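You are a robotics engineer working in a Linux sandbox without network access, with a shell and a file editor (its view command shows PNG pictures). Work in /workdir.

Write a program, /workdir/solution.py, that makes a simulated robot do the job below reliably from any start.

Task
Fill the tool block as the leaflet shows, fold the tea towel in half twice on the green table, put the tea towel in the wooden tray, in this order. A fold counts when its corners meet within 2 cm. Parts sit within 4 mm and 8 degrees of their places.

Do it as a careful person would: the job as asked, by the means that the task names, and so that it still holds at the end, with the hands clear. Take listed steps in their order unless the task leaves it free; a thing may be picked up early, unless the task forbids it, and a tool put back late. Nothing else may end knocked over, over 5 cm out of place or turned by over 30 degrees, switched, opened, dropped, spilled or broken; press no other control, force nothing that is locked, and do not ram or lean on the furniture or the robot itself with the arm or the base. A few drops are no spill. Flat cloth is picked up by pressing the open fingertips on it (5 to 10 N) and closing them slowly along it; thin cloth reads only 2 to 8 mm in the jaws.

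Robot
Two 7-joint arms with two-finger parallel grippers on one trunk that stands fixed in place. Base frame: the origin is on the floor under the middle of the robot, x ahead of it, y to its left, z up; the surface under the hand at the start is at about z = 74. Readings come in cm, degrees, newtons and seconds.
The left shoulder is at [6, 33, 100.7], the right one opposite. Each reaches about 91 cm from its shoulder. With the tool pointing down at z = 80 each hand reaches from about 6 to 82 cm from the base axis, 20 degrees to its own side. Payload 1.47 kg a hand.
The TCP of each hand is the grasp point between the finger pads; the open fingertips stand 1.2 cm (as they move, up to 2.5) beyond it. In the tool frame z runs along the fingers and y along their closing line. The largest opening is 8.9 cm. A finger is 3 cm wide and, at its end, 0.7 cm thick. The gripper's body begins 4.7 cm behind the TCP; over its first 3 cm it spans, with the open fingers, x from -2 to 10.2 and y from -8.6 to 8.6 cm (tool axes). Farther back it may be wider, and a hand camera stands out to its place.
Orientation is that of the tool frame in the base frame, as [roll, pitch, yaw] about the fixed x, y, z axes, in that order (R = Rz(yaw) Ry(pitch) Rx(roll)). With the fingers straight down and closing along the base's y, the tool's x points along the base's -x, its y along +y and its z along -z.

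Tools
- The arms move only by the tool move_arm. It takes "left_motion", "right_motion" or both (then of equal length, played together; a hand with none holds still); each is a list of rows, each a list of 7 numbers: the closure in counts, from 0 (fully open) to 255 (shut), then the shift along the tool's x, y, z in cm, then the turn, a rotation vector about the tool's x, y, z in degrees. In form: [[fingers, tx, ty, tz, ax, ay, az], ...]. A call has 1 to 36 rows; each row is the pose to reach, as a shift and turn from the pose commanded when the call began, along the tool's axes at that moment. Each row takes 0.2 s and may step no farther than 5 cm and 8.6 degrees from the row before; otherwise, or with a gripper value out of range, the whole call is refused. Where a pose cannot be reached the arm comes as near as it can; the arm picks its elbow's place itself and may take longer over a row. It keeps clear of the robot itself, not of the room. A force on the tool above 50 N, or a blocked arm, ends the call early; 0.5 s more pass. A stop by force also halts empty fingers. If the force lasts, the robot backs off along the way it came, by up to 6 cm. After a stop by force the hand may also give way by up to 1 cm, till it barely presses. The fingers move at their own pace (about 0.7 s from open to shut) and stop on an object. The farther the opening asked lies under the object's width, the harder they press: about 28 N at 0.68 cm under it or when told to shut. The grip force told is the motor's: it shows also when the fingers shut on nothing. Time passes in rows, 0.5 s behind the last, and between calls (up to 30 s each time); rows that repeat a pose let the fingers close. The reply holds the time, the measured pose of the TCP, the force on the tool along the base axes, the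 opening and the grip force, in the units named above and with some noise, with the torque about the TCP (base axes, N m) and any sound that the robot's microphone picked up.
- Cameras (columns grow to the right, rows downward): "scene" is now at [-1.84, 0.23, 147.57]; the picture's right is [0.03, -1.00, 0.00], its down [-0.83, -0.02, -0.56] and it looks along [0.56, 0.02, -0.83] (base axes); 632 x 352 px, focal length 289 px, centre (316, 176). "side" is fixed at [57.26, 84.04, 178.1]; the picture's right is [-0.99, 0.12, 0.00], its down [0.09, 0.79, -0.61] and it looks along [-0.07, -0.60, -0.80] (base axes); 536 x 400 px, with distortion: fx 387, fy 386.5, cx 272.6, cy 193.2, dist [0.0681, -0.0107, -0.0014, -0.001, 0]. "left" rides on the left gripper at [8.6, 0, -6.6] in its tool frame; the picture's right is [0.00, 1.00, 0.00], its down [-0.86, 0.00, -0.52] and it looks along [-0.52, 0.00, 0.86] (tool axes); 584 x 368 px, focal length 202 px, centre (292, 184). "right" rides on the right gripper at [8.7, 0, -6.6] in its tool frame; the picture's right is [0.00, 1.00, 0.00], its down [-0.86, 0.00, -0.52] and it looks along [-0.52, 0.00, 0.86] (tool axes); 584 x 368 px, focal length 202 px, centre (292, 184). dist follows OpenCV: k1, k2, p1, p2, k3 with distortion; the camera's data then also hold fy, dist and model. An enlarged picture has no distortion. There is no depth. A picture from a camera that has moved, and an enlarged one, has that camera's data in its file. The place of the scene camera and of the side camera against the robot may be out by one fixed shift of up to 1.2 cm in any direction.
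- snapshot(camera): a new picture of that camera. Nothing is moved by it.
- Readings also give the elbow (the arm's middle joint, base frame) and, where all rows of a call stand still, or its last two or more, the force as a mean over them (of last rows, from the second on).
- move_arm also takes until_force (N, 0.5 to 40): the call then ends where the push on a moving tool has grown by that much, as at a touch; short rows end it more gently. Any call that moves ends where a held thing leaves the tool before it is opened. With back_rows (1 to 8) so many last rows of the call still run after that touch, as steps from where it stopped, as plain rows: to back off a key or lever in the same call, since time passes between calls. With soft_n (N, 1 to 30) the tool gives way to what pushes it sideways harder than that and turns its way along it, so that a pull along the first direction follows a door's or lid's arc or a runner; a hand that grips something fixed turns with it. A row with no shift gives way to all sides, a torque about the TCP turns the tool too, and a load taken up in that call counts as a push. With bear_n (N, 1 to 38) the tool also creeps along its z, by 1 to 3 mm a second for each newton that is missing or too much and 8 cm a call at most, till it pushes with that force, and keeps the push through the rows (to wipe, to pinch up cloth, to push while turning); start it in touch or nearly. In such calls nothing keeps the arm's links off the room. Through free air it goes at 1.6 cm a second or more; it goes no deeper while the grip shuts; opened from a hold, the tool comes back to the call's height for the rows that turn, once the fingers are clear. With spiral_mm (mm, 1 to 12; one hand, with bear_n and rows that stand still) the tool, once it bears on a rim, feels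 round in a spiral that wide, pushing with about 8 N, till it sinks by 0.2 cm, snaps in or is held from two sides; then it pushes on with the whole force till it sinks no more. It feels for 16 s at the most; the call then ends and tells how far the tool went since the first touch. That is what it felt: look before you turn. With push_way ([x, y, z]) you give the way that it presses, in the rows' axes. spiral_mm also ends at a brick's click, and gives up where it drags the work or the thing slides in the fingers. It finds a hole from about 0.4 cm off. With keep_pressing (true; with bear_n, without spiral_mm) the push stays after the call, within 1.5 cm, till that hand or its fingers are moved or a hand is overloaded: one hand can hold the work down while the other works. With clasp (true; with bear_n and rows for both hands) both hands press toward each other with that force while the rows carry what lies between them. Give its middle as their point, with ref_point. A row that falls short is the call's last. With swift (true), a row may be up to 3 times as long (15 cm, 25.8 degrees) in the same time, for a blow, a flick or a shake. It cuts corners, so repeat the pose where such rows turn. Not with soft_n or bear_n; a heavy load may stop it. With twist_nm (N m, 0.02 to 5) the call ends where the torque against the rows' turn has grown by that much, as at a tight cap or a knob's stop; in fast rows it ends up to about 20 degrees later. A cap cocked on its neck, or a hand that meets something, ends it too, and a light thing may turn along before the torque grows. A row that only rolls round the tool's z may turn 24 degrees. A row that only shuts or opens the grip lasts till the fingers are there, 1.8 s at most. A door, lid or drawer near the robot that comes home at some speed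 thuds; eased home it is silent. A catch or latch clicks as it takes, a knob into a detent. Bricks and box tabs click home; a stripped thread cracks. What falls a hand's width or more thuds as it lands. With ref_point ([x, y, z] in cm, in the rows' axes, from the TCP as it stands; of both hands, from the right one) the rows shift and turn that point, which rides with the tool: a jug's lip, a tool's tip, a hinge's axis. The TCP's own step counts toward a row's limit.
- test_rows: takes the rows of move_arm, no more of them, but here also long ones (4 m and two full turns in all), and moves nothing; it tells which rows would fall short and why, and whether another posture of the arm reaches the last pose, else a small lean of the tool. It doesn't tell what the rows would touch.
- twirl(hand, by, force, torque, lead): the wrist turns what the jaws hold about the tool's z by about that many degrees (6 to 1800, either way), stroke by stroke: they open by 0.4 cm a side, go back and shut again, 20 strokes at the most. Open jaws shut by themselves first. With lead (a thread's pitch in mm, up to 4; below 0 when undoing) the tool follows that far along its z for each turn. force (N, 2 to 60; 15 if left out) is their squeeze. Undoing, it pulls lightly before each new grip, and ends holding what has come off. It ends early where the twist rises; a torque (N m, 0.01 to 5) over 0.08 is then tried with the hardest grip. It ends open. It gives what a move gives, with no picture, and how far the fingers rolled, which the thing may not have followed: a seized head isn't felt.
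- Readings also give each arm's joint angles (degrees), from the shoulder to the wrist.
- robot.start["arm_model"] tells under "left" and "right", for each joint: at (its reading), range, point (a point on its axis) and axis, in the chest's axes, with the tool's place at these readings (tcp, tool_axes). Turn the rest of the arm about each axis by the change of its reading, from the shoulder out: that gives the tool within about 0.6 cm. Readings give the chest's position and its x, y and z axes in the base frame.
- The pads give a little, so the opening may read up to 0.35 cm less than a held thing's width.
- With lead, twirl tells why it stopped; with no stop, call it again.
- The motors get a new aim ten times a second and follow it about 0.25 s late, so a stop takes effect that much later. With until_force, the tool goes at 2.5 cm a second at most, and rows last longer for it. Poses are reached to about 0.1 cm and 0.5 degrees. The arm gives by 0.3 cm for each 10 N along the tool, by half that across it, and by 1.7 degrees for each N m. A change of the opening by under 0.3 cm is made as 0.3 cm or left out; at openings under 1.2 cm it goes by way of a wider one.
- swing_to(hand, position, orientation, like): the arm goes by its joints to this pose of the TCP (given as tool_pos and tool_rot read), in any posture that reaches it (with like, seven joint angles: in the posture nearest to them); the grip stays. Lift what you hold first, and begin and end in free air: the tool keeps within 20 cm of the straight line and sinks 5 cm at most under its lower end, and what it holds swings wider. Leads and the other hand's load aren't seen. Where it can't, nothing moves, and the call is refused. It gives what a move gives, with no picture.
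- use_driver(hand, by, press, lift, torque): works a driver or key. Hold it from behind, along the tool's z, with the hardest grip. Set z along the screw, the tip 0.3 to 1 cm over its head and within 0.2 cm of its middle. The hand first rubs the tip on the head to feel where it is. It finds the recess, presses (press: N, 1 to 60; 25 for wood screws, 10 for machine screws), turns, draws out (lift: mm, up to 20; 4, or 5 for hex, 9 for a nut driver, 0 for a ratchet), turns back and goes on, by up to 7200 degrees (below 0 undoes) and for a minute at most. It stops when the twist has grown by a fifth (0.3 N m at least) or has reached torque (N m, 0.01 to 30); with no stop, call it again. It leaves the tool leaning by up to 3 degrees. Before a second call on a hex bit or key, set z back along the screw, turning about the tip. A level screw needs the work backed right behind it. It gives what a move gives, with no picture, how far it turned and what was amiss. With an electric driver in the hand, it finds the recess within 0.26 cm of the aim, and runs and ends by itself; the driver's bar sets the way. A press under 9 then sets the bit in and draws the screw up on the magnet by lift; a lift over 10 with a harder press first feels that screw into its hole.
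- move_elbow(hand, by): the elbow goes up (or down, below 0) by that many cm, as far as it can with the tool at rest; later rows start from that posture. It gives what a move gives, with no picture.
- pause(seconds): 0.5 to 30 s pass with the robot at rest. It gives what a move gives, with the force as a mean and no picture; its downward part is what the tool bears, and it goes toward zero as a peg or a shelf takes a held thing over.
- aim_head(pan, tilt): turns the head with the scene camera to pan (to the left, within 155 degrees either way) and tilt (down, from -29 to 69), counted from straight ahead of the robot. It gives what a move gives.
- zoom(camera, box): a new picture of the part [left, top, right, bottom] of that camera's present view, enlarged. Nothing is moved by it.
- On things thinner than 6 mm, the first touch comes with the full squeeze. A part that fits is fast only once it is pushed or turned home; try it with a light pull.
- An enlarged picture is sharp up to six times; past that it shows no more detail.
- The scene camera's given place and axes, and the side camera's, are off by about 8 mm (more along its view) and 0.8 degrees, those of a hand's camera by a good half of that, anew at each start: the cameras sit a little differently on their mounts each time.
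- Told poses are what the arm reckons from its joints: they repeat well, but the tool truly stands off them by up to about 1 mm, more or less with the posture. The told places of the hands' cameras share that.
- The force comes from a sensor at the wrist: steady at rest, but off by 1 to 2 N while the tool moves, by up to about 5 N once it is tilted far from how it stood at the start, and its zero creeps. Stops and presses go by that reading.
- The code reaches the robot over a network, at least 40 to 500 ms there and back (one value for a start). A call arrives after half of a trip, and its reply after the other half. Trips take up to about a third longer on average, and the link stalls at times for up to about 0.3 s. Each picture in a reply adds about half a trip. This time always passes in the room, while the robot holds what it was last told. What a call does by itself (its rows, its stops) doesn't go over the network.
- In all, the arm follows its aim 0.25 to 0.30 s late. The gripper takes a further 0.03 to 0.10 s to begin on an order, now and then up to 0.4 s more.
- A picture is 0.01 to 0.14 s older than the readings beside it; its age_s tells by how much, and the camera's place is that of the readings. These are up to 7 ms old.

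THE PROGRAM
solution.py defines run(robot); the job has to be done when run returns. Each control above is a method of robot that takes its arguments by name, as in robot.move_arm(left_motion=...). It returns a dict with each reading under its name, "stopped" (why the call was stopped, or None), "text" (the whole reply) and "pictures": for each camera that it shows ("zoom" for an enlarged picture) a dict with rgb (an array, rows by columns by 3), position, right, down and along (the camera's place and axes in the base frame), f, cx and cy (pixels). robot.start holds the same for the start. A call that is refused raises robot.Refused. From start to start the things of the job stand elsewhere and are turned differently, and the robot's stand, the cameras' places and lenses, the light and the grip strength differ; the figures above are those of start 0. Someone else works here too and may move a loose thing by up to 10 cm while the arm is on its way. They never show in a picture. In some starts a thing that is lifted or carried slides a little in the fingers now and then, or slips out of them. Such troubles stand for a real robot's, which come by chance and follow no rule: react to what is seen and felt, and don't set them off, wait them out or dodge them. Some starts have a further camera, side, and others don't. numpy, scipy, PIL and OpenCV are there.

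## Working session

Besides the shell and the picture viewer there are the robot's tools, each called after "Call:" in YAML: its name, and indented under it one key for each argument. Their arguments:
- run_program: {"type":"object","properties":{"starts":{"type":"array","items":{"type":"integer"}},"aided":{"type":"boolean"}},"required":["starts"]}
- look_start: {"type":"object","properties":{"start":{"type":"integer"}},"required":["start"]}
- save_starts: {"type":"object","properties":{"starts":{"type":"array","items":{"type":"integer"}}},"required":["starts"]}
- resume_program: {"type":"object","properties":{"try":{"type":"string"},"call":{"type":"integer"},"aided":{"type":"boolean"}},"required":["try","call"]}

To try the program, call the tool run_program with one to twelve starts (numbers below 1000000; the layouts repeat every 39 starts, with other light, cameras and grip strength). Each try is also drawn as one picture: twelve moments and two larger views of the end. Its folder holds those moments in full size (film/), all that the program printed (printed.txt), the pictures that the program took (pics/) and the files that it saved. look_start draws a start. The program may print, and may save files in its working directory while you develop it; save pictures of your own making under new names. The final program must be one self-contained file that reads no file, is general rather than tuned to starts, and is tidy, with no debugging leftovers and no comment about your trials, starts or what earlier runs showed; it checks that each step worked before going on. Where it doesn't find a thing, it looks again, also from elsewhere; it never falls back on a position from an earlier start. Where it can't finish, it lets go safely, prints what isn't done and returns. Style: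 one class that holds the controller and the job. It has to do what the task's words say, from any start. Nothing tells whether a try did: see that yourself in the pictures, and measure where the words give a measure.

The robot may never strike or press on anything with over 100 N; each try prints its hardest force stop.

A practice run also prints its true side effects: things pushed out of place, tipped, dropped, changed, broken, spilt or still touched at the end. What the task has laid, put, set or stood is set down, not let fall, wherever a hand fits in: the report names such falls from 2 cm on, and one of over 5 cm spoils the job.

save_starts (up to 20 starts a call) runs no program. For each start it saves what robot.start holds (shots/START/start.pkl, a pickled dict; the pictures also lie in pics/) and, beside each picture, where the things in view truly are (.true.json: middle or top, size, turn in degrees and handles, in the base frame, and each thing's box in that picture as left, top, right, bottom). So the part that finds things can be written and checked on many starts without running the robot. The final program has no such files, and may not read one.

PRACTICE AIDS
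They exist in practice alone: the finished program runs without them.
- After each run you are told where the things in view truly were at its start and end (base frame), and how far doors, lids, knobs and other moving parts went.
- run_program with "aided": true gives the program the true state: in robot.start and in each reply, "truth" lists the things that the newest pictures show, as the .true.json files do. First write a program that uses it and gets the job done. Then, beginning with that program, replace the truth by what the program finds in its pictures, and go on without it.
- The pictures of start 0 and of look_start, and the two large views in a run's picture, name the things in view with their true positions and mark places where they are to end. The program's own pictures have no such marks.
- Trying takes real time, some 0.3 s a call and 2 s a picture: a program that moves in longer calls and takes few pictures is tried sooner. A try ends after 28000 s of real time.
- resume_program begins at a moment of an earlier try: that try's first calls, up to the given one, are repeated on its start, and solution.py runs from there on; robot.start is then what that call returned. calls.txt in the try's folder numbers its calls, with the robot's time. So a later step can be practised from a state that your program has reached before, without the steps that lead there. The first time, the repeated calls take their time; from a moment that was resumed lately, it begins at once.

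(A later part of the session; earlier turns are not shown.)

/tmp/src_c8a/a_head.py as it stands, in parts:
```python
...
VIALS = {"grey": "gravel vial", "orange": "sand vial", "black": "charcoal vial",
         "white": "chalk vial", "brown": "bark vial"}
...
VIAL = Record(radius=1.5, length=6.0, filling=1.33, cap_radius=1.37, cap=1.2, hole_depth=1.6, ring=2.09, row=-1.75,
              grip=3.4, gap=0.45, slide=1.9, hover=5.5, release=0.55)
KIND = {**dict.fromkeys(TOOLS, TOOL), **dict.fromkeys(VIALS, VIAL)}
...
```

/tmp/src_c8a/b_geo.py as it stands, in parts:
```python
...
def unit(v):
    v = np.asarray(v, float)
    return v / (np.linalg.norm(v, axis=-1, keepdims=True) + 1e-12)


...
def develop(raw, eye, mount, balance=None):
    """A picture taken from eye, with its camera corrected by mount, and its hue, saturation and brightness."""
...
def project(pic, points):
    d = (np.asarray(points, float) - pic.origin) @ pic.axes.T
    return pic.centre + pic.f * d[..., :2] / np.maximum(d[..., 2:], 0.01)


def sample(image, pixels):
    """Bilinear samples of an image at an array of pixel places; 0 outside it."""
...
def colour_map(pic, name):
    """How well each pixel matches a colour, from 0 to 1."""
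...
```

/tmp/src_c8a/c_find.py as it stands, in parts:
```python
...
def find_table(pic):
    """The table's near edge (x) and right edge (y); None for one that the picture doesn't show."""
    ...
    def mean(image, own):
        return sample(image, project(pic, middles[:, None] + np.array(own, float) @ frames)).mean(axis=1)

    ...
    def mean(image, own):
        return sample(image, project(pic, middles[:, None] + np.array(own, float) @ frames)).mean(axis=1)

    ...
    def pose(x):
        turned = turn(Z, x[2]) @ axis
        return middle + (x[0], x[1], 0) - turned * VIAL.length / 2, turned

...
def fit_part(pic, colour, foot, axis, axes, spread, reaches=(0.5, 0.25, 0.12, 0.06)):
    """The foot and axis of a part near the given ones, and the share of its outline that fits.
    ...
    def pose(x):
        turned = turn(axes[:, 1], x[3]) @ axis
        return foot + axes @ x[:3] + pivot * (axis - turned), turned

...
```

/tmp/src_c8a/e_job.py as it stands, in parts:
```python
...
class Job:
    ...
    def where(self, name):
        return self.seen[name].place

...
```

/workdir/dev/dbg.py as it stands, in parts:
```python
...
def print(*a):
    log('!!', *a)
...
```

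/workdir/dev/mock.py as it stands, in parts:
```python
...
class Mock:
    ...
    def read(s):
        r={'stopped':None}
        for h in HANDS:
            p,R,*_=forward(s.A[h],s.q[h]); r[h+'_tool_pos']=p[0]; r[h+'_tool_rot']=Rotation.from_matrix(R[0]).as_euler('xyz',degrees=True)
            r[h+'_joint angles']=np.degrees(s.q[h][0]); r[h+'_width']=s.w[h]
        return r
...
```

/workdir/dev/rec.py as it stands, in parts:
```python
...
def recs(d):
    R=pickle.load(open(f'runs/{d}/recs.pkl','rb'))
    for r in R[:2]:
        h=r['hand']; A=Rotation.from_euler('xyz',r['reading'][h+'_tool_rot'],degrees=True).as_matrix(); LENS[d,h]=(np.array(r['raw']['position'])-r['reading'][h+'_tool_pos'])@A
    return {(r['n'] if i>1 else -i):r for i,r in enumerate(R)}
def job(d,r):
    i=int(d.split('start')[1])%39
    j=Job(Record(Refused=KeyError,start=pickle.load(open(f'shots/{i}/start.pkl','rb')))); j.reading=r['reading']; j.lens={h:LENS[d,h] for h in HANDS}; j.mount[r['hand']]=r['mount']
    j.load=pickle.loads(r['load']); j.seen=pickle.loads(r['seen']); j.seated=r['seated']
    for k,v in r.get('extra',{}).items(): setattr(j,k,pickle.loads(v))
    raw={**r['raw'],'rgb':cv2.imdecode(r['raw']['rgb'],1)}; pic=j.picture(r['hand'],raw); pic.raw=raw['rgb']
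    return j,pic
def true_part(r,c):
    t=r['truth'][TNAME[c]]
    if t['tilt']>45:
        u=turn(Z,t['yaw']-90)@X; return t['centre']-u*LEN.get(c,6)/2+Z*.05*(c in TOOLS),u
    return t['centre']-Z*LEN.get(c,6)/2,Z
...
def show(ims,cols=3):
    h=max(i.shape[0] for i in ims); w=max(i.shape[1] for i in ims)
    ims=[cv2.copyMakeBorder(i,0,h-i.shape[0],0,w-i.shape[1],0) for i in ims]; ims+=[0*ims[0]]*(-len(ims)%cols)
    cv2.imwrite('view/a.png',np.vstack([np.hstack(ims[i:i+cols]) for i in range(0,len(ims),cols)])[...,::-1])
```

View /workdir/view/a.png

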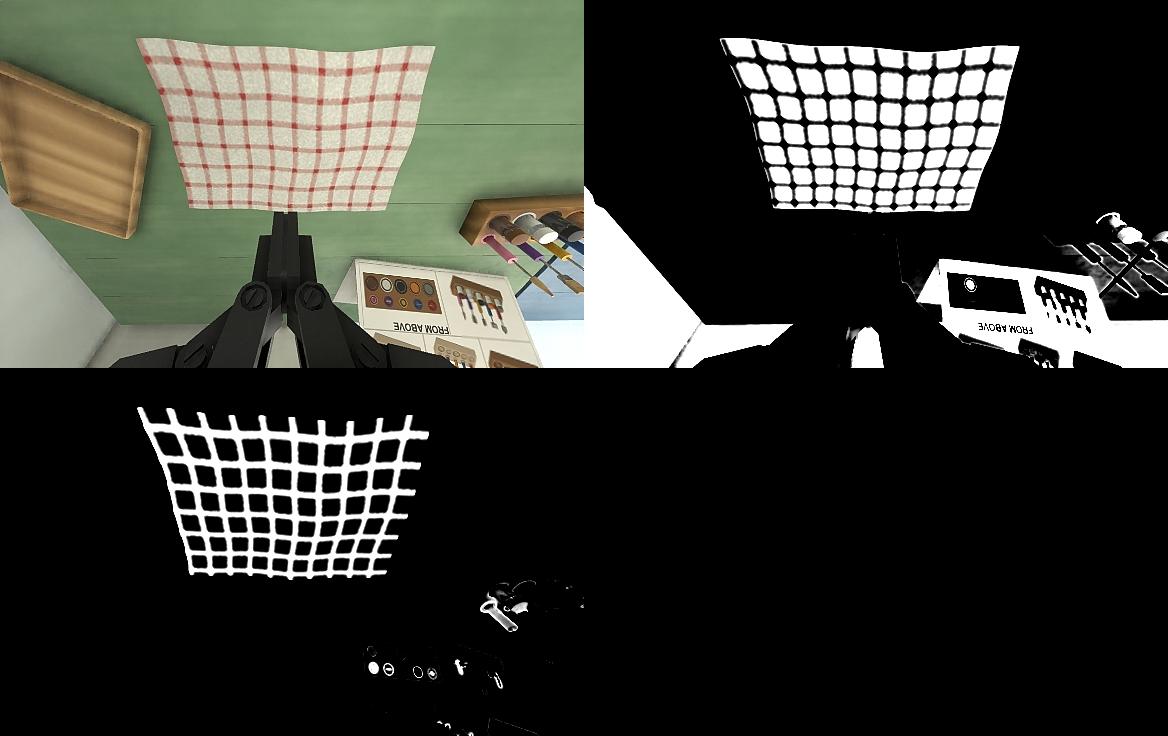

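```bash
cd /workdir && export OMP_NUM_THREADS=1 OPENBLAS_NUM_THREADS=1 && cat > /tmp/v1.py <<'E'
exec(open('dev/rec.py').read())
d='035_start11707'; R=recs(d); 
for n in sorted(R)[:7]+[229,232]:
    if n not in R: continue
    j,pic=job(d,R[n]); print(n,R[n]['hand'],j.pose(R[n]['hand'])[0],find_table(pic),{k:v.place for k,v in j.seen.items() if k not in KIND})
d='035_start11720'; R=recs(d); ims=[]
for n in (185,193,201,277):
    if n in R:
        j,pic=job(d,R[n]); ims.append(pic.raw); print(n,R[n]['hand'],j.pose(R[n]['hand'])[0], {c:(j.where(c)[0], j.seen[c].doubt) for c in VIALS if c in j.seen}); print({k:v.place for k,v in j.seen.items() if k not in KIND})
show(ims,2)
E
python /tmp/v1.py
```

```text
-1 right [ 39.07   2.78 109.2 ] [None, np.float64(-55.625)] {}
0 left [ 39.37  43.17 107.52] [None, np.float64(-48.125)] {}
8 left [ 42.    32.   101.94] [None, np.float64(-34.125)] {'right edge': np.float64(-55.625), 'block': array([ 56.21,  49.27, 271.15,  -0.11]), 'towel': array([41.  , -0.07, 88.36]), 'tray': array([ 44.37, -37.17, -27.58])}
11 right [ 38.03 -27.95 106.02] [None, np.float64(-55.375)] {'right edge': np.float64(-55.625), 'block': array([ 56.03,  49.23, 271.99,   0.14]), 'towel': array([41.  , -0.07, 88.36]), 'tray': array([ 44.37, -37.17, -27.58])}
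14 left [ 56.01   8.03 100.02] [None, np.float64(-54.375)] {'right edge': np.float64(-55.625), 'block': array([ 56.03,  49.23, 271.99,   0.14]), 'towel': array([41.16, -0.22, 88.17]), 'tray': array([ 44.57, -36.97, -27.58])}
17 right [ 56.09 -18.15  99.87] [np.float64(50.875), np.float64(-55.375)] {'right edge': np.float64(-55.625), 'block': array([ 56.21,  49.47, 273.64,  -0.3 ]), 'towel': array([41.16, -0.22, 88.17]), 'tray': array([ 44.57, -36.97, -27.58])}
22 left [45.08 42.52 81.99] [np.float64(21.375), None] {'right edge': np.float64(-55.625), 'block': array([ 56.21,  49.47, 273.64,  -0.3 ]), 'towel': array([41.16, -0.22, 88.17]), 'tray': array([ 44.17, -36.97, -26.58]), 'near edge': np.float64(49.625), 'leaflet': array([ 83.23,  31.8 , -12.2 ])}
229 left [ 52.27  49.43 101.08] [None, np.float64(-18.875)] {'right edge': np.float64(-55.625), 'block': array([ 56.27,  49.43, 273.69,  -0.05]), 'towel': array([41.16, -0.22, 88.17]), 'tray': array([ 44.17, -36.97, -26.58]), 'near edge': np.float64(49.625), 'leaflet': array([ 83.23,  31.8 , -12.2 ])}
232 right [ 37.14  -0.22 101.02] [None, np.float64(-55.625)] {'right edge': np.float64(-55.625), 'block': array([ 56.53,  49.46, 274.1 ,   0.29]), 'towel': array([41.16, -0.22, 88.17]), 'tray': array([ 44.17, -36.97, -26.58]), 'near edge': np.float64(49.625), 'leaflet': array([ 83.23,  31.8 , -12.2 ])}
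185 left [ 80.27 -11.77  84.56] {'grey': (array([ 63.24, -22.26,  74.  ]), 31.789000291055387), 'orange': (array([ 81.85, -12.58,  74.  ]), 34.382791186666616), 'black': (array([82.17, -3.43, 74.  ]), 31.59123967696246)}
{'right edge': np.float64(-65.125), 'block': array([61.64, 24.53, 83.84, -0.06]), 'towel': array([ 43.58,  -7.58, -88.79]), 'tray': array([ 53.13, -44.86, -16.7 ]), 'near edge': np.float64(26.125), 'leaflet': array([79.92, 29.1 ,  1.9 ])}
193 left [80.51 -3.54 84.75] {'grey': (array([82.13, -3.52, 74.  ]), 25), 'orange': (array([ 81.51, -12.67,  74.  ]), 37.33891168581956), 'black': (array([81.78, -3.63, 74.  ]), 38.934521258040085)}
{'right edge': np.float64(-65.125), 'block': array([61.64, 24.53, 83.84, -0.06]), 'towel': array([ 43.58,  -7.58, -88.79]), 'tray': array([ 53.13, -44.86, -16.7 ]), 'near edge': np.float64(26.125), 'leaflet': array([79.52, 28.8 ,  2.6 ])}
201 left [ 80.32 -11.71  84.49] {'grey': (array([ 63.31, -22.28,  74.  ]), 46.40178838860184), 'orange': (array([ 81.87, -12.6 ,  74.  ]), 25), 'black': (array([82.17, -3.49, 74.  ]), 25)}
{'right edge': np.float64(-65.125), 'block': array([61.64, 24.53, 83.84, -0.06]), 'towel': array([45.28, -7.4 , 88.32]), 'tray': array([ 53.13, -44.86, -16.7 ]), 'near edge': np.float64(26.125), 'leaflet': array([79.92, 29.1 ,  1.9 ])}
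277 left [ 80.38 -11.65  84.53] {'orange': (array([ 81.84, -12.59,  74.  ]), 25)}
{'right edge': np.float64(-65.125), 'block': array([61.61, 24.55, 83.81, -0.08]), 'towel': array([45.28, -7.4 , 88.32]), 'tray': array([ 53.13, -44.86, -16.7 ]), 'near edge': np.float64(26.125), 'leaflet': array([79.92, 29.1 ,  1.9 ])}
```

View /workdir/view/a.png

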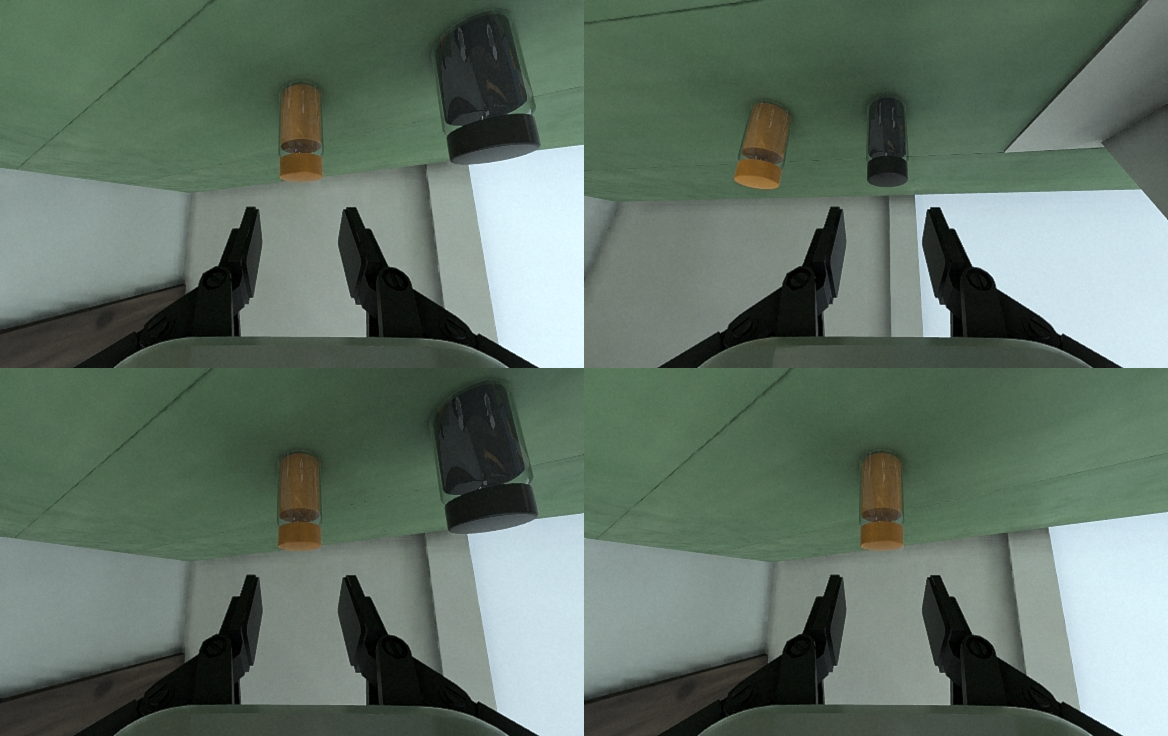

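```bash
cd /workdir && export OMP_NUM_THREADS=1 OPENBLAS_NUM_THREADS=1 && cat > /tmp/v1.py <<'E'
exec(open('dev/rec.py').read())
import json
d='035_start11720'; R=recs(d); ims=[]
for n,c in ((185,'orange'),(185,'black'),(193,'black'),(193,'orange'),(201,'orange'),(277,'orange'),(284,'orange'),(328,'orange')):
    j,pic=job(d,R[n]); f,a=true_part(R[n],c)
    foot,axis,share=fit_part(pic,c,f,a,np.array([X,Z,Y]),(0.5,0.01,0.5,5))
    e=unit(pic.origin-foot-6*Z); t=unit(e*(1,1,0)); s=np.cross(Z,t)
    top=project(pic, foot + list(product((-0.7, 0, 0.7), (-0.7, 0, 0.7), [VIAL.length])))
    side=project(pic, np.array([foot+1.3*t+k*s+z*Z for k in (-.4,0,.4) for z in (5.2,5.6)]))
    fill=project(pic, np.array([foot+1.3*t+k*s+z*Z for k in (-.4,0,.4) for z in (1,2,3)]))
    print(n,c,'elev',np.degrees(np.arcsin(e[2])).round(),share,foot-f)
    for nm,p in (('top',top),('side',side),('fill',fill)): print('   ',nm,[np.median(sample(m.astype(np.float32),p)).round(2) for m in (pic.hue,pic.saturation,pic.brightness)],{k:round(float(sample(colour_map(pic,k),p).mean()),2) for k in VIALS})
E
python /tmp/v1.py; cat > /tmp/v2.py <<'E'
exec(open('dev/rec.py').read())
import json,glob
out=[]
for i in range(40):
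    st=pickle.load(open(f'shots/{i}/start.pkl','rb')); raw=st['pictures']['scene']
    T=json.load(open(glob.glob(f'shots/{i}/pics/*scene.true.json')[0]))
    T=T if isinstance(T,list) else T.get('things',T)
    t=[t for t in T if t['name']=='green table'][0]['top']
    pic=develop(raw,np.array(raw['position']),np.zeros(6))
    e=find_table(pic); out.append([np.nan if v is None else v-w for v,w in zip(e,(t[0]-39,t[1]-59))])
print(np.array(out).T)
E
python /tmp/v2.py
```

```text
185 orange elev 13.0 0.9365079365079365 [ 0.09 -0.04  0.01]
    top [np.float32(-50.02), np.float32(0.53), np.float32(0.02)] {'grey': 0.0, 'orange': 0.34, 'black': 0.0, 'white': 0.0, 'brown': 0.78}
    side [np.float32(-62.15), np.float32(0.89), np.float32(-0.4)] {'grey': 0.0, 'orange': 1.0, 'black': 0.0, 'white': 0.0, 'brown': 0.0}
    fill [np.float32(-57.14), np.float32(0.62), np.float32(-0.08)] {'grey': 0.0, 'orange': 0.98, 'black': 0.0, 'white': 0.0, 'brown': 0.21}
185 black elev 14.0 0.8095238095238095 [-0.   -0.03  0.01]
    top [np.float32(109.98), np.float32(0.05), np.float32(-0.09)] {'grey': 0.73, 'orange': 0.0, 'black': 0.27, 'white': 0.0, 'brown': 0.0}
    side [np.float32(-122.27), np.float32(0.1), np.float32(-1.29)] {'grey': 0.0, 'orange': 0.0, 'black': 0.95, 'white': 0.0, 'brown': 0.0}
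    fill [np.float32(130.87), np.float32(0.05), np.float32(-0.64)] {'grey': 0.0, 'orange': 0.0, 'black': 1.0, 'white': 0.0, 'brown': 0.0}
193 black elev 20.0 0.8571428571428571 [0.07 0.01 0.  ]
    top [np.float32(22.16), np.float32(0.02), np.float32(-0.56)] {'grey': 0.0, 'orange': 0.0, 'black': 1.0, 'white': 0.0, 'brown': 0.0}
    side [np.float32(-130.03), np.float32(0.16), np.float32(-1.29)] {'grey': 0.0, 'orange': 0.0, 'black': 0.52, 'white': 0.0, 'brown': 0.0}
    fill [np.float32(108.71), np.float32(0.06), np.float32(-0.58)] {'grey': 0.06, 'orange': 0.0, 'black': 0.94, 'white': 0.0, 'brown': 0.0}
193 orange elev 16.0 0.9523809523809523 [0.14 0.01 0.01]
    top [np.float32(-57.55), np.float32(0.69), np.float32(0.19)] {'grey': 0.0, 'orange': 1.0, 'black': 0.0, 'white': 0.0, 'brown': 0.03}
    side [np.float32(-62.5), np.float32(0.93), np.float32(-0.22)] {'grey': 0.0, 'orange': 1.0, 'black': 0.0, 'white': 0.0, 'brown': 0.0}
    fill [np.float32(-57.66), np.float32(0.58), np.float32(-0.05)] {'grey': 0.0, 'orange': 0.8, 'black': 0.0, 'white': 0.0, 'brown': 0.24}
201 orange elev 12.0 0.8888888888888888 [ 0.06 -0.03  0.01]
    top [np.float32(-49.66), np.float32(0.52), np.float32(0.05)] {'grey': 0.0, 'orange': 0.25, 'black': 0.0, 'white': 0.0, 'brown': 0.73}
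    side [np.float32(-61.43), np.float32(0.88), np.float32(-0.38)] {'grey': 0.0, 'orange': 1.0, 'black': 0.0, 'white': 0.0, 'brown': 0.0}
    fill [np.float32(-57.53), np.float32(0.61), np.float32(-0.08)] {'grey': 0.0, 'orange': 0.92, 'black': 0.0, 'white': 0.0, 'brown': 0.27}
277 orange elev 13.0 0.9206349206349206 [ 0.08 -0.06  0.01]
    top [np.float32(-50.47), np.float32(0.52), np.float32(0.01)] {'grey': 0.0, 'orange': 0.35, 'black': 0.0, 'white': 0.0, 'brown': 0.74}
    side [np.float32(-63.69), np.float32(0.92), np.float32(-0.39)] {'grey': 0.0, 'orange': 1.0, 'black': 0.0, 'white': 0.0, 'brown': 0.0}
    fill [np.float32(-57.9), np.float32(0.62), np.float32(-0.09)] {'grey': 0.0, 'orange': 0.97, 'black': 0.0, 'white': 0.0, 'brown': 0.14}
284 orange elev 12.0 0.9365079365079365 [ 0.06 -0.06  0.01]
    top [np.float32(-50.48), np.float32(0.51), np.float32(0.05)] {'grey': 0.0, 'orange': 0.34, 'black': 0.0, 'white': 0.0, 'brown': 0.65}
    side [np.float32(-62.81), np.float32(0.87), np.float32(-0.39)] {'grey': 0.0, 'orange': 1.0, 'black': 0.0, 'white': 0.0, 'brown': 0.0}
    fill [np.float32(-58.53), np.float32(0.61), np.float32(-0.09)] {'grey': 0.0, 'orange': 0.99, 'black': 0.0, 'white': 0.0, 'brown': 0.12}
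328 orange elev 14.0 0.9523809523809523 [ 0.11 -0.08  0.02]
    top [np.float32(-53.36), np.float32(0.6), np.float32(0.11)] {'grey': 0.0, 'orange': 0.71, 'black': 0.0, 'white': 0.0, 'brown': 0.37}
    side [np.float32(-62.39), np.float32(0.89), np.float32(-0.36)] {'grey': 0.0, 'orange': 1.0, 'black': 0.0, 'white': 0.0, 'brown': 0.0}
    fill [np.float32(-57.69), np.float32(0.62), np.float32(-0.07)] {'grey': 0.0, 'orange': 1.0, 'black': 0.0, 'white': 0.0, 'brown': 0.15}
[[-3.38 -2.38 -3.62 -3.12 -2.38 -1.88 -2.12 -0.88 -3.88 -3.62 -2.62 -2.88 -3.88 -3.12 -2.38 -3.88 -4.38 -2.38 -4.12 -5.12 -2.12 -2.12 -3.88 -2.12 -1.62 -2.88 -2.88 -3.12 -1.12 -0.62 -2.38 -1.12
  -2.38 -2.12 -2.12 -2.88 -3.38 -3.12 -3.62 -3.38]
 [ 2.12  1.88 -1.62  1.12 -0.12  1.12 -1.88 -1.12 -0.12  0.12  0.88 -3.38  0.38  3.38  0.62 -1.12  0.88 -2.38  0.38  2.38  0.38 -0.12  0.38 -1.12 -2.88 -0.88 -2.12 -0.38  1.62 -1.62  0.62  0.38
   0.12 -1.12  1.38 -3.12  1.88 -0.38 -1.88 -2.62]]
```

```bash
cd /workdir && for d in runs/*; do if grep -q "folds 2" $d/log.txt 2>/dev/null; then echo $d; grep -e "folds 2" -e ' pinch' $d/log.txt | tail -3 | sed -E 's/ +/ /g; s/\[ /[/g; s/ \]/]/g;s/([ \[-])0\./\1./g' | cut -c1-170; fi; done | tail -70; ls dev; cat dev/exp_t2.py dev/resume.py
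```

```text
runs/022_start3901
[32 p6 t73] pinch [.84, .16] [.65]
[39 p7 t97] towel folds 2 sides [13.9 21.2 14.4 20.1] miss [.3 .3 .2] [-.5 . .3] [-.3 . 1.2] MAX 1.24 tray err [.6 -. -.7] off [4.2 -27.5]
[46 p8 t115] pinch [-.47, .2] [.28]
runs/022_start3904
[35 p7 t93] towel folds 2 sides [14.1 21.3 14.8 20.3] miss [.2 .3 .2] [-.1 -.5 .3] [.9 -.9 1.3] MAX 1.82 tray err [.4 -.3 .] off [-4.6 -26.6]
[42 p8 t109] pinch [-.38, .31] [.92]
[50 p9 t130] towel folds 2 sides [20.7 15. 20.5 14.4] miss [.5 -.3 .2] [-.3 -.3 .3] [-.6 -2. .9] MAX 2.27 tray err [.4 -.3 .] off [-1. .1]
runs/022_start3911
[43 p7 t98] towel folds 2 sides [14.3 20.5 14.5 20.5] miss [.3 .3 .2] [-.3 -.5 .3] [-.1 .4 1.2] MAX 1.29 tray err [.5 -.1 .1] off [-2.5 -27.7]
[48 p8 t112] pinch [-.1] [.23]
[55 p9 t134] towel folds 2 sides [20.6 13.7 20.9 15.1] miss [.3 -.1 .2] [-.6 -.6 .3] [3. -.5 .8] MAX 3.64 tray err [.5 -.1 .1] off [-.4 -1.3]
runs/022_start3931
[39 p7 t84] towel folds 2 sides [14.8 20.8 14.3 20.5] miss [.4 .4 .2] [-.8 -.4 .3] [-.6 .4 1.2] MAX 1.45 tray err [.8 -.9 -.2] off [10.5 -26.3]
[46 p8 t100] pinch [-.28, .27] [.28]
[53 p9 t119] towel folds 2 sides [19.8 15.7 19.2 15.1] miss [.4 -.2 .2] [. -.1 .3] [3.4 .2 .9] MAX 3.52 tray err [.8 -.9 -.2] off [-.5 -.7]
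runs/022_start3936
[41 p7 t100] towel folds 2 sides [14.6 21. 14.5 20.5] miss [.2 .3 .2] [-.4 -.4 .3] [-.1 .4 1.2] MAX 1.27 tray err [.9 -.7 -.7] off [19.2 -27.3]
[48 p8 t116] pinch [-.35, .19] [.36]
[56 p9 t138] towel folds 2 sides [20.6 14.9 21.5 14.9] miss [. -.7 .2] [-.8 -.6 .3] [1.1 -.5 .9] MAX 1.99 tray err [.9 -.7 -.7] off [-2.3 -.1]
runs/023_start3911
[3 p2 t100] towel folds 2 sides [14.6 20.8 14.5 20.8] miss [.3 .3 .2] [-.3 -.5 .3] [-.1 .4 1.2] MAX 1.29 tray err [.7 -.5 .] off [-2.5 -27.7]
runs/024_start3911
[3 p2 t100] towel folds 2 sides [14.6 20.8 14.5 20.8] miss [.3 .3 .2] [-.3 -.5 .3] [-.1 .4 1.2] MAX 1.29 tray err [.8 -.4 .4] off [-2.5 -27.7]
runs/025_start3901
[3 p2 t100] towel folds 2 sides [14.5 21.8 14.6 20.6] miss [.3 .3 .2] [-.5 . .3] [-.3 . 1.2] MAX 1.24 tray err [.6 -.9 -.6] off [4.2 -27.5]
runs/026_start3911
[3 p2 t100] towel folds 2 sides [14.6 20.8 14.5 20.8] miss [.3 .3 .2] [-.3 -.5 .3] [-.1 .4 1.2] MAX 1.29 tray err [.8 -.5 -.1] off [-2.5 -27.7]
[19 p6 t137] towel folds 2 sides [14.7 20.3 14.6 20.7] miss [.4 .3 .2] [-.3 -.4 .3] [1.3 .4 1.1] MAX 1.96 tray err [.7 -.4 .] off [-1.4 -28.3]
runs/027_start3911
[3 p2 t100] towel folds 2 sides [14.6 20.8 14.5 20.8] miss [.3 .3 .2] [-.3 -.5 .3] [-.1 .4 1.2] MAX 1.29 tray err [.8 -.5 -.1] off [-2.5 -27.7]
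runs/028_start3911
[3 p2 t100] towel folds 2 sides [14.6 20.8 14.5 20.8] miss [.3 .3 .2] [-.3 -.5 .3] [-.1 .4 1.2] MAX 1.29 tray err [.8 -.5 -.1] off [-2.5 -27.7]
[19 p6 t137] towel folds 2 sides [14.6 20.5 14.7 21.] miss [.4 .3 .2] [-.4 -.3 .3] [.2 1. 1.1] MAX 1.64 tray err [.7 -.4 .1] off [-2. -28.6]
runs/031_start7800
[37 p7 t86] towel folds 2 sides [14.5 20.5 15.3 20.3] miss [.2 .3 .2] [-.3 . .3] [.2 .8 1.2] MAX 1.46 tray err [.9 -.5 -.1] off [28.1 -16.6]
[42 p8 t103] pinch [.63] [.72]
[50 p9 t124] towel folds 2 sides [20.3 15.3 21. 14.7] miss [.1 -.4 .2] [-.1 -.2 .3] [.5 -1.4 .9] MAX 1.74 tray err [.9 -.5 -.1] off [-2. -.4]
runs/031_start7801
[37 p7 t94] towel folds 2 sides [14.7 20.6 14.8 20.7] miss [.3 .2 .2] [-.4 -.2 .3] [.2 .5 1.2] MAX 1.32 tray err [.9 -.4 -.7] off [3.6 -27.7]
[42 p8 t111] pinch [.51] [.65]
[49 p9 t131] towel folds 2 sides [20. 15. 21.1 15.4] miss [.2 -.5 .2] [-.4 -1.2 .2] [1.2 -.9 1.] MAX 1.81 tray err [.9 -.4 -.7] off [-1.5 -1.]
runs/031_start7804
[39 p7 t92] towel folds 2 sides [14.5 21. 14.5 20.5] miss [.2 .3 .2] [-.9 -.4 .3] [-.6 .7 1.3] MAX 1.59 tray err [.3 -.2 -.1] off [-4.5 -27.1]
[44 p8 t105] pinch [.58] [1.19]
[51 p9 t126] towel folds 2 sides [19.7 15.6 20.7 14.7] miss [1. -1. .2] [. -.1 .3] [1.3 .6 .9] MAX 1.77 tray err [.3 -.2 -.1] off [-.9 -.]
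runs/031_start7810
[43 p7 t97] towel folds 2 sides [14.4 21.1 14.3 20.6] miss [.2 .3 .2] [-.4 -.8 .3] [. . 1.1] MAX 1.26 tray err [1.2 -.9 -.5] off [13. -27.3]
[48 p8 t110] pinch [.63] [1.25]
[55 p9 t132] towel folds 2 sides [20.3 14.4 21.5 13.4] miss [.5 -.5 .2] [-.6 -1.4 .6] [.6 -.3 .9] MAX 1.66 tray err [.6 -.7 -.5] off [-1.4 -8.9]
runs/031_start7830
[37 p7 t97] towel folds 2 sides [14.3 20.8 14.8 20.8] miss [. .4 .2] [-.1 -.5 .3] [.2 .7 1.5] MAX 1.72 tray err [.9 -.6 .3] off [10. -24.7]
[42 p8 t114] pinch [.55] [.72]
[51 p10 t137] towel folds 2 sides [20.2 14.6 20.8 13.6] miss [.6 . .2] [-.3 .1 .3] [.2 -1. 1.] MAX 1.43 tray err [.9 -.6 .3] off [-2.1 -.6]
runs/031_start7831
[35 p7 t85] towel folds 2 sides [14.5 20.8 14.5 20.8] miss [.3 .4 .2] [. -.4 .3] [.4 .9 1.7] MAX 1.96 tray err [.6 -.1 .] off [11.9 -23.5]
[40 p8 t98] pinch [.67] [.7]
[47 p9 t119] towel folds 2 sides [20.3 14.4 21.3 15.8] miss [.4 -.2 .2] [-.4 -.6 .3] [.6 -2.3 1.] MAX 2.58 tray err [.6 -.1 .] off [.3 -1.4]
runs/035_start11718
[259 p63 t480] towel folds 2 sides [14.6 21.3 15.3 20.7] miss [-1.1 .9 .] [-2.2 -.2 .] [-1.9 1.1 1.4] MAX 2.60 tray err [.2 .2 -.6] off [25.2 -13.]
[264 p64 t493] pinch [.53] [.8]
[275 p67 t517] towel folds 2 sides [21.3 14.8 20.9 13.6] miss [.7 -.2 .1] [-.2 .7 .1] [.4 -1. 1.1] MAX 2.06 tray err [.2 . .4] off [-2. .2]
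runs/035_start11720
[391 p96 t901] towel folds 2 sides [14.3 21. 14.3 20.5] miss [. .4 .2] [-.9 -.6 .3] [-.7 .5 1.4] MAX 1.64 tray err [.4 -.2 .3] off [22.3 -19.9]
[396 p97 t915] pinch [.6] [1.03]
[407 p100 t939] towel folds 2 sides [20.2 15. 21. 15.8] miss [.7 -.9 .2] [-1.3 -1.4 .] [.3 -1.1 1.] MAX 2.07 tray err [.2 -.2 .3] off [-1.7 .]
runs/035_start11731
[267 p62 t558] towel folds 2 sides [14.3 21.3 14.3 20.5] miss [-.1 .5 .2] [-.9 -.5 .3] [-.7 .6 1.4] MAX 1.68 tray err [.4 -.1 -.1] off [12.9 -21.9]
[272 p63 t571] pinch [.59] [1.22]
[283 p66 t596] towel folds 2 sides [19.8 15.3 21.5 15.3] miss [.7 -.3 .2] [-.6 -1. .2] [1.9 -.4 1.1] MAX 2.72 tray err [.4 .1 -1.1] off [-1.3 -.6]
base.py
build.py
bundle.pkl
bundle.py
col.py
dbg.py
dbgv.py
ed.py
evalfind.py
evali.py
evals.py
evalv.py
exp_b.py
exp_lie.py
exp_p4.py
exp_p5.py
exp_pinch.py
exp_t2.py
exp_tool.py
exp_towel.py
fing.py
fing2.py
kin.py
l.sh
layouts.py
lg.sh
mock.py
mock2.py
mock3.py
mont.py
rec.py
res.sh
resume.py
stats.py
t1.py
t2.py
t3.py
t4.py
t5.py
t6.py
truth.pkl
v.sh
v1.py
v2.py
v3.py
v4.py
v5.py
x_lim.py

def MAIN(s):
    for h in HANDS: s.calibrate(h)
    for h in HANDS: s.note_furniture(s.picture(h, s.robot.start['pictures'][h]), h)
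    t = s.robot.T; tb = t['green table_top']['top']; B = t['tool block']; W = t['wooden tray_top']
    s.remember('near edge', tb[0] - 39, 1); s.remember('right edge', tb[1] - 59, 1); s.remember('block', np.array([*B['centre'][:2], B['yaw'], 0]), 1)
    if 'tray' not in s.seen: s.remember('tray', np.array([*W['top'][:2], W['yaw'] + 90]), 100)
    if 'towel' not in s.seen: s.remember('towel', np.array([*t['tea towel']['centre'][:2], 90]), 100)
    for step in (s.fold_lengthwise, s.fold_across, s.lay_in_tray):
        c = s.look_at_towel()
        try: step(c)
        except RuntimeError as e: log('!!', e); break
    s.look_at_towel()

MODEL = {'left': {'at': [76.05, -22.1, -65.59, 118.24, -21.04, 72.41, -161.21], 'range': [[-175.0, 175.0], [-116.0, 118.0], [-175.0, 175.0], [-3.0, 181.0], [-175.0, 175.0], [-95.0, 178.0], [-175.0, 175.0]], 'point': [[6.0, 33.0, 0.0], [6.0, 33.0, 0.0], [3.34, 43.7, 27.15], [8.47, 42.9, 27.96], [42.35, 34.33, 24.53], [42.35, 34.33, 24.53], [49.55, 31.88, 14.84]], 'axis': [[0.0, 0.0, -1.0], [0.9705, 0.2411, 0.0], [0.0907, -0.3651, -0.9265], [0.1978, 0.9184, -0.3426], [-0.9028, 0.3068, 0.3015], [0.3217, 0.9468, -0.0002], [-0.0007, 0.0005, 1.0]], 'slides': [False, False, False, False, False, False, False], 'tcp': [49.56, 31.87, -0.14], 'tool_axes': [[-1.0, -0.0004, -0.0007], [-0.0004, 1.0, -0.0005], [0.0007, -0.0005, -1.0]]}, 'right': {'at': [60.46, -21.44, -21.35, 116.56, -7.68, 83.6, -138.74], 'range': [[-175.0, 175.0], [-116.0, 118.0], [-175.0, 175.0], [-3.0, 181.0], [-175.0, 175.0], [-95.0, 178.0], [-175.0, 175.0]], 'point': [[6.0, -33.0, 0.0], [6.0, -33.0, 0.0], [0.72, -42.32, 27.27], [4.63, -39.3, 29.06], [31.51, -17.03, 32.86], [31.51, -17.03, 32.86], [37.22, -12.01, 23.16]], 'axis': [[0.0, 0.0, 1.0], [-0.87, 0.4931, 0.0], [-0.1802, -0.318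, 0.9308], [-0.6432, 0.754, 0.133], [0.7462, 0.6563, -0.1118], [-0.6604, 0.7509, 0.0003], [-0.0005, 0.0, -1.0]], 'slides': [False, False, False, False, False, False, False], 'tcp': [37.21, -12.01, 8.18], 'tool_axes': [[-1.0, -0.0012, 0.0005], [-0.0012, 1.0, 0.0], [-0.0005, 0.0, -1.0]]}}
CHEST = [-0.0, -0.0, 100.7]
_run = run
def run(robot):
    st = robot.start
    st.setdefault('arm_model', MODEL); st.setdefault('chest position', CHEST)
    st['pictures'] = dict(st.get('pictures') or {})
    for h in HANDS:
        if h not in st['pictures']:
            r = robot.snapshot(camera=h); st['pictures'][h] = r['pictures'][h]
            if r.get('truth'): st['truth'] = list(st.get('truth') or []) + r['truth']
    _run(robot)
```

```bash
cd /workdir && cat dev/exp_p5.py; for d in runs/02[3-9]* runs/030*; do echo "== $d"; sed -E 's/ +/ /g; s/\[ /[/g; s/ \]/]/g;s/([ \[-])0\./\1./g' $d/log.txt | cut -c1-150 | head -24; done | head -150
```

```text
def setup(s):
    s.robot.take(s.robot.snapshot(camera='scene'))
    t = s.robot.T; tb = t['green table_top']['top']; W = t['wooden tray_top']
    s.remember('near edge', tb[0] - 39, 1); s.remember('right edge', tb[1] - 59, 1)
    s.remember('tray', np.array([*W['top'][:2], W['yaw'] + 90]), 100)
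    s.remember('towel', np.array([*t['tea towel']['centre'][:2], 90]), 100)
def f1(v): return '(' + ' '.join(f'{x:.1f}' for x in v) + ')'
def spread(s, tag):
    t = s.tc(); log(tag, f"w {s.width('right')}", f1(t[0] - s.t0), '|', *[f1(p - t[0]) for p in t[1:]], f'MAX {max(norm(a - b) for a in t for b in t):.1f}')
    return max(norm(a - b) for a in t for b in t)
def own(s, tag):
    r = s.robot.zoom(camera='right', box=[152, 90, 432, 300]); cv2.imwrite(f'z_{s.k}{tag}.png', r['pictures']['zoom']['rgb'][..., ::-1]); return spread(s, ' ' + tag)
def ppose(edge, opening, step, cap):
    gap = max(opening, 1.2); tilt = np.clip(np.arcsin(step / (gap + 0.7)), 0, np.radians(cap))
    tip = edge.spot - edge.inward * gap / 2 + Z * (gap / 2 + 0.7) * np.sin(tilt)
    return tip_pose(tip, turn(np.cross(edge.inward, Z), np.degrees(tilt)) @ edge.axes, gap)
def cycle(s, V):
    c = Job.look_at_towel(s); nr, fr, fl, nl = c; s.t0 = s.tc()[0]; log(V)
    V = dict(dict(side='far', at=.47, bite=4, press=7, step=.42, cap=8, share=.3, rows=14, lift=7), **V)
    w = PINCH.opening = V['bite'] + 1.5; h = 'right'
    a, b, inward, yaw = dict(far=(fr, fl, -X, -90), near=(nr, nl, X, -90), right=(nr, fr, Y, 0), left=(nl, fl, -Y, 0))[V['side']]
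    n = np.cross(Z, unit(b - a)); n *= np.sign(n @ inward)
    edge = Record(spot=a + V['at'] * (b - a) + V['bite'] * n, inward=n, axes=hand_axes(yaw + wrap(heading(n) - heading(inward))))
    step = V['step']; down = ppose(edge, w, step, V['cap']); s.opening[h] = w
    s.travel(h, shifted(down, 8 * Z), [down]); rest = s.wrench(h); sh = []
    for k in range(4):
        down = ppose(edge, w, step, V['cap'])
        s.glide({h: [shifted(down, .4 * Z)]}, 2.0); s.send({h: [s.pose(h)] * 7}, bear_n=V['press']); sunk = s.pose(h)[0] - down[0]
        sh.append(round(float(s.load_share(h, edge, rest)), 2))
        if abs(sh[-1] - V['share']) < .35 or k == 3: break
        step += .14 * (sh[-1] - V['share'])
    log(' shares', sh, f'step {step:.2f} sunk {sunk[2]:.2f}')
    ops = np.r_[np.linspace(w, 0, V['rows'] + 1)[1:], 0, 0]; s.opening[h] = ops
    if s.send({h: [shifted(ppose(edge, o, step, V['cap']), sunk) for o in ops]}, bear_n=V['press']): s.send({h: [s.pose(h)] * 3})
    log(' rose', f1(s.pose(h)[0] - ppose(edge, 0, step, V['cap'])[0] - sunk)); own(s, 'a')
    L = V['lift']
    s.glide({h: [tip_pose(edge.spot - n * x + Z * z, edge.axes) for x, z in ((1, 2.5), (1.5, L))]}, 1.5); own(s, 'b')
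    s.glide({h: [tip_pose(edge.spot - n * x + Z * z, edge.axes) for x, z in ((3.5, 4), (4.5, 2.0))]}, 1.5)
    s.release_cloth([h]); return own(s, 'c')
def MAIN(s):
    setup(s)
    for s.k, V in enumerate(VS):
        if cycle(s, V) > 4: break
== runs/023_start3911
[3 p2 t100] towel folds 2 sides [14.6 20.8 14.5 20.8] miss [.3 .3 .2] [-.3 -.5 .3] [-.1 .4 1.2] MAX 1.29 tray err [.7 -.5 .] off [-2.5 -27.7]
[6 p2 t113] swing left [. . -. -. -. -. -.]
[11 p3 t121] sunk [.07 -.02 .01] -.5256767288410743
[13 p4 t124] 4.0 [.27 .04 .03] [1.4 -.3 6.8 -.02 -.12 -.07]
[15 p5 t125] 3.15 [.15 .04 .05] [3.4 -.2 5.5 .04 -.15 -.04]
[17 p6 t127] 2.28 [.09 -.02 .04] [2.7 -.7 6.7 .01 -.09 -.01]
[19 p7 t129] 1.56 [-.02 -.07 .04] [2.7 .1 6.2 -.02 -.02 .01]
[21 p8 t131] .87 [.12 .06 .23] [2.2 .1 8.8 -.04 .03 .01]
[23 p9 t133] .44 [-.02 .05 .67] [-1.1 2.1 10. -.06 .16 -.04]
[26 p11 t135] END real 103 cpu 1
== runs/024_start3911
[3 p2 t100] towel folds 2 sides [14.6 20.8 14.5 20.8] miss [.3 .3 .2] [-.3 -.5 .3] [-.1 .4 1.2] MAX 1.29 tray err [.8 -.4 .4] off [-2.5 -27.7]
[6 p2 t110] sunk [.04 . .03] -.15
[7 p2 t113] 1.73 [.27 .08 .02] [3. . 6.1 .03 .03 -.01]
[8 p3 t113] 1 w 1.73 g 3.9 [.3 .3 .2] [-.4 -.4 .3] [.2 .8 1.2] MAX 1.62
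[9 p3 t120] .87 [.19 .06 .22] [3.8 .1 11.8 .01 .15 .]
[10 p4 t120] 2 w .87 g 12.7 [.4 .3 .2] [-.3 -.4 .5] [1.1 .7 1.] MAX 1.85
[12 p5 t122] 3 w .28 g 27.9 [.4 .3 .2] [-.3 -.3 .3] [1.7 . .9] MAX 2.11
[19 p6 t143] towel folds None sides [20.7 14.5 20.9 17.1] miss [.4 -.2 .2] [-.4 -.5 .3] [.8 -2.4 1.] MAX 2.72
[19 p6 t143] END real 162 cpu 1
== runs/025_start3901
[3 p2 t100] towel folds 2 sides [14.5 21.8 14.6 20.6] miss [.3 .3 .2] [-.5 . .3] [-.3 . 1.2] MAX 1.24 tray err [.6 -.9 -.6] off [4.2 -27.5]
[6 p2 t110] sunk [.1 .02 -.06] -.21
[7 p2 t113] 1.77 [.31 .11 -.01] [2.8 -1.1 6.1 . .02 .02]
[8 p3 t113] 1 w 1.77 g 2.7 [.4 .3 .2] [-.5 . .3] [-.1 .3 1.1] MAX 1.14
[9 p3 t116] .4 [.04 .14 .02] [-1. -.8 14. .11 .15 .04]
[10 p4 t116] 2 w .4 g 26.7 [.3 .2 .2] [-.5 . .3] [.2 .3 1.1] MAX 1.16
[12 p5 t118] 3 w .28 g 27.2 [.5 .2 .2] [. . .3] [1.3 .4 1.] MAX 1.69
[19 p6 t140] towel folds None sides [20.3 17.5 21.3 15.3] miss [.4 -.1 .2] [.3 -.2 .3] [2. -.6 .9] MAX 2.27
[19 p6 t140] END real 139 cpu 2
== runs/026_start3911
[3 p2 t100] towel folds 2 sides [14.6 20.8 14.5 20.8] miss [.3 .3 .2] [-.3 -.5 .3] [-.1 .4 1.2] MAX 1.29 tray err [.8 -.5 -.1] off [-2.5 -27.7]
[6 p2 t110] sunk [.02 .08 .03] -.16
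[7 p2 t113] 1.68 [.29 .09 .02] [2.8 -.1 6. -.03 . .01]
[8 p3 t113] 1 w 1.68 g 4.1 [.4 .3 .2] [-.3 -.4 .3] [.4 .8 1.2] MAX 1.66
 [9] stopped: stopped in row 3 (right hand): the held thing left the tool; the commanded pose is now the measured one
[9 p3 t115] 1.08 [-.14 .08 .12] [.2 -.2 2.1 .03 .03 -.01]
[10 p4 t115] 2 w 1.08 g .0 [.4 .3 .2] [-.3 -.4 .3] [1.4 .5 1.1] MAX 2.08
[12 p5 t118] 3 w 1.08 g .0 [.4 .3 .2] [-.3 -.4 .3] [1.3 .4 1.1] MAX 1.96
[19 p6 t137] towel folds 2 sides [14.7 20.3 14.6 20.7] miss [.4 .3 .2] [-.3 -.4 .3] [1.3 .4 1.1] MAX 1.96 tray err [.7 -.4 .] off [-1.4 -28.3]
[19 p6 t137] END real 66 cpu 1
== runs/027_start3911
[3 p2 t100] towel folds 2 sides [14.6 20.8 14.5 20.8] miss [.3 .3 .2] [-.3 -.5 .3] [-.1 .4 1.2] MAX 1.29 tray err [.8 -.5 -.1] off [-2.5 -27.7]
[6 p2 t110] sunk [.07 -.02 .] -.04
[7 p2 t113] 1.96 [.29 .03 .02] [3.2 -.8 6.2 -.05 -.03 .01]
[8 p3 t113] 1 w 1.96 g 3.2 [.4 .3 .2] [-.3 -.4 .3] [-.2 .5 1.2] MAX 1.32
[9 p3 t116] 1.45 [.06 .04 .06] [2.5 -1.2 7. .03 .02 -.01]
[10 p4 t116] 2 w 1.45 g 11.8 [.3 .3 .2] [-.3 -.4 .3] [-.3 1. 1.1] MAX 1.61
[12 p5 t118] 3 w 1.4 g 10.5 [.5 .2 .4] [3.1 -1.1 .3] [3.6 .2 .9] MAX 3.72
[19 p6 t138] towel folds None sides [13.7 22.8 11.3 30.4] miss [1.1 -.1 .5] [3.3 -15.1 .5] [4.3 -15.4 1.] MAX 16.02
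[19 p6 t138] END real 108 cpu 1
== runs/028_start3911
[3 p2 t100] towel folds 2 sides [14.6 20.8 14.5 20.8] miss [.3 .3 .2] [-.3 -.5 .3] [-.1 .4 1.2] MAX 1.29 tray err [.8 -.5 -.1] off [-2.5 -27.7]
[6 p2 t110] sunk [.09 .03 .02] .34
[7 p2 t112] 1.73 [.4 .07 .01] [4.2 -.3 11. -.06 .04 .03]
[8 p3 t112] 1 w 1.73 g 2.4 [.4 .4 .2] [-.3 -.4 .3] [-.1 .6 1.2] MAX 1.36
[9 p3 t114] 1.24 [.07 .07 .06] [3.8 -.3 11.6 -.03 .14 .]
[10 p4 t114] 2 w 1.24 g 8.8 [.4 .3 .2] [-.3 -.4 .3] [.1 1. 1.] MAX 1.62
 [11] stopped: stopped in row 5 (right hand): the held thing left the tool; the commanded pose is now the measured one
[12 p5 t116] 3 w .92 g .0 [.4 .3 .2] [-.4 -.3 .3] [.2 1. 1.1] MAX 1.64
[19 p6 t137] towel folds 2 sides [14.6 20.5 14.7 21.] miss [.4 .3 .2] [-.4 -.3 .3] [.2 1. 1.1] MAX 1.64 tray err [.7 -.4 .1] off [-2. -28.6]
[19 p6 t137] END real 87 cpu 1
== runs/029_start3911
{'press': 20, 'step': .33, 'cap': 15, 'share': .45}
 shares [.73] step .33 sunk -.01
 rose (0.4 .3 .0)
 a w .6 (0.7 .1 .0) | (0.4 .3 .2) (-.3 -.4 .8) (0.1 .6 1.0) MAX 1.2
 b w .32 (2.5 .0 .0) | (0.4 .3 .2) (0.0 -.5 .3) (0.5 .6 .6) MAX 1.2
 c w 4.16 (4.3 -.1 .0) | (0.4 .4 .2) (0.1 -.5 .3) (0.6 .7 .9) MAX 1.4
{'press': 20, 'step': .33, 'cap': 15, 'share': .45}
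 shares [.49] step .33 sunk -.03
 rose (0.3 .3 .0)
 a w .71 (1.3 -.1 .0) | (0.4 .3 .2) (0.1 -.6 .5) (0.6 .6 1.0) MAX 1.4
 b w .32 (3.0 -.2 .0) | (0.4 .2 .2) (0.2 -.6 .3) (0.7 .8 .5) MAX 1.5
 c w 4.23 (4.6 -.2 .0) | (0.3 .3 .2) (0.1 -.6 .3) (0.7 .9 .9) MAX 1.7
{'press': 20, 'step': .33, 'cap': 15, 'share': .45}
 shares [.66] step .33 sunk -.01
 rose (0.0 .4 .0)
 a w .32 (0.7 .1 .0) | (0.4 .3 .2) (0.2 -.6 .4) (0.9 1.1 .9) MAX 1.9
 b w .32 (3.2 -.7 .0) | (0.4 .3 .2) (0.1 -.6 .3) (0.9 .8 .5) MAX 1.6
 c w 4.12 (4.4 -.7 .0) | (0.4 .3 .2) (0.2 -.6 .3) (1.1 .8 .8) MAX 1.7
[42 p13 t186] END real 296 cpu 2
== runs/030_start3911
{'side': 'near', 'press': 10, 'step': .38, 'cap': 12}
 shares [-.73, .25] step .24 sunk .07
 rose (0.1 .1 .1)
 a w .37 (0.0 2.4 1.4) | (1.5 .9 .0) (-.6 1.9 -.1) (-.4 1.4 1.4) MAX 2.4
 b w .37 (-4.7 1.0 .0) | (3.9 4.2 4.9) (2.5 4.6 8.1) (3.2 3.1 10.0) MAX 10.9
 c w 4.16 (-5.4 1.1 .3) | (0.9 3.4 -.1) (-.7 2.6 -.5) (-.6 2.2 -.1) MAX 3.5
{'side': 'right', 'press': 10, 'step': .38, 'cap': 12}
 shares [-.37, .65, .39] step .34 sunk .07
 rose (0.0 -.1 .3)
 a w .71 (1.8 .5 .4) | (-1.1 2.3 -.6) (-1.6 .1 -.6) (-.7 -.8 1.8) MAX 3.9
 b w .37 (0.7 .9 6.5) | (-.6 .6 -.4) (-.4 -1.3 .4) (-.3 -.6 1.9) MAX 2.6
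 c w 4.16 (-.6 -3.5 -1.0) | (-.5 1.1 -.2) (-1.2 .5 -.4) (-1.6 .7 .6) MAX 1.8
{'side': 'near', 'at': .2, 'press': 10, 'step': .38, 'cap': 12}
 shares [1.0, 1.0, .93, 1.0] step .66 sunk -.35
 [47] stopped: stopped in row 3 (right hand): the arm was blocked (arm near the robot's body); the commanded pose is now the measured one
 rose (-1.9 .7 .5)
 a w 1.29 (1.1 .7 -1.0) | (0.1 .8 1.0) (-.1 .0 .6) (-1.3 1.0 1.7) MAX 2.4
 b w .76 (2.8 -.4 5.6) | (0.2 .7 .8) (-.3 .2 .2) (-1.2 .9 .8) MAX 1.7
 c w 4.23 (1.9 .9 -4.2) | (-.8 .7 .2) (-.7 .6 -1.5) (-2.6 1.2 -1.5) MAX 3.2
[55 p13 t196] END real 364 cpu 2
```

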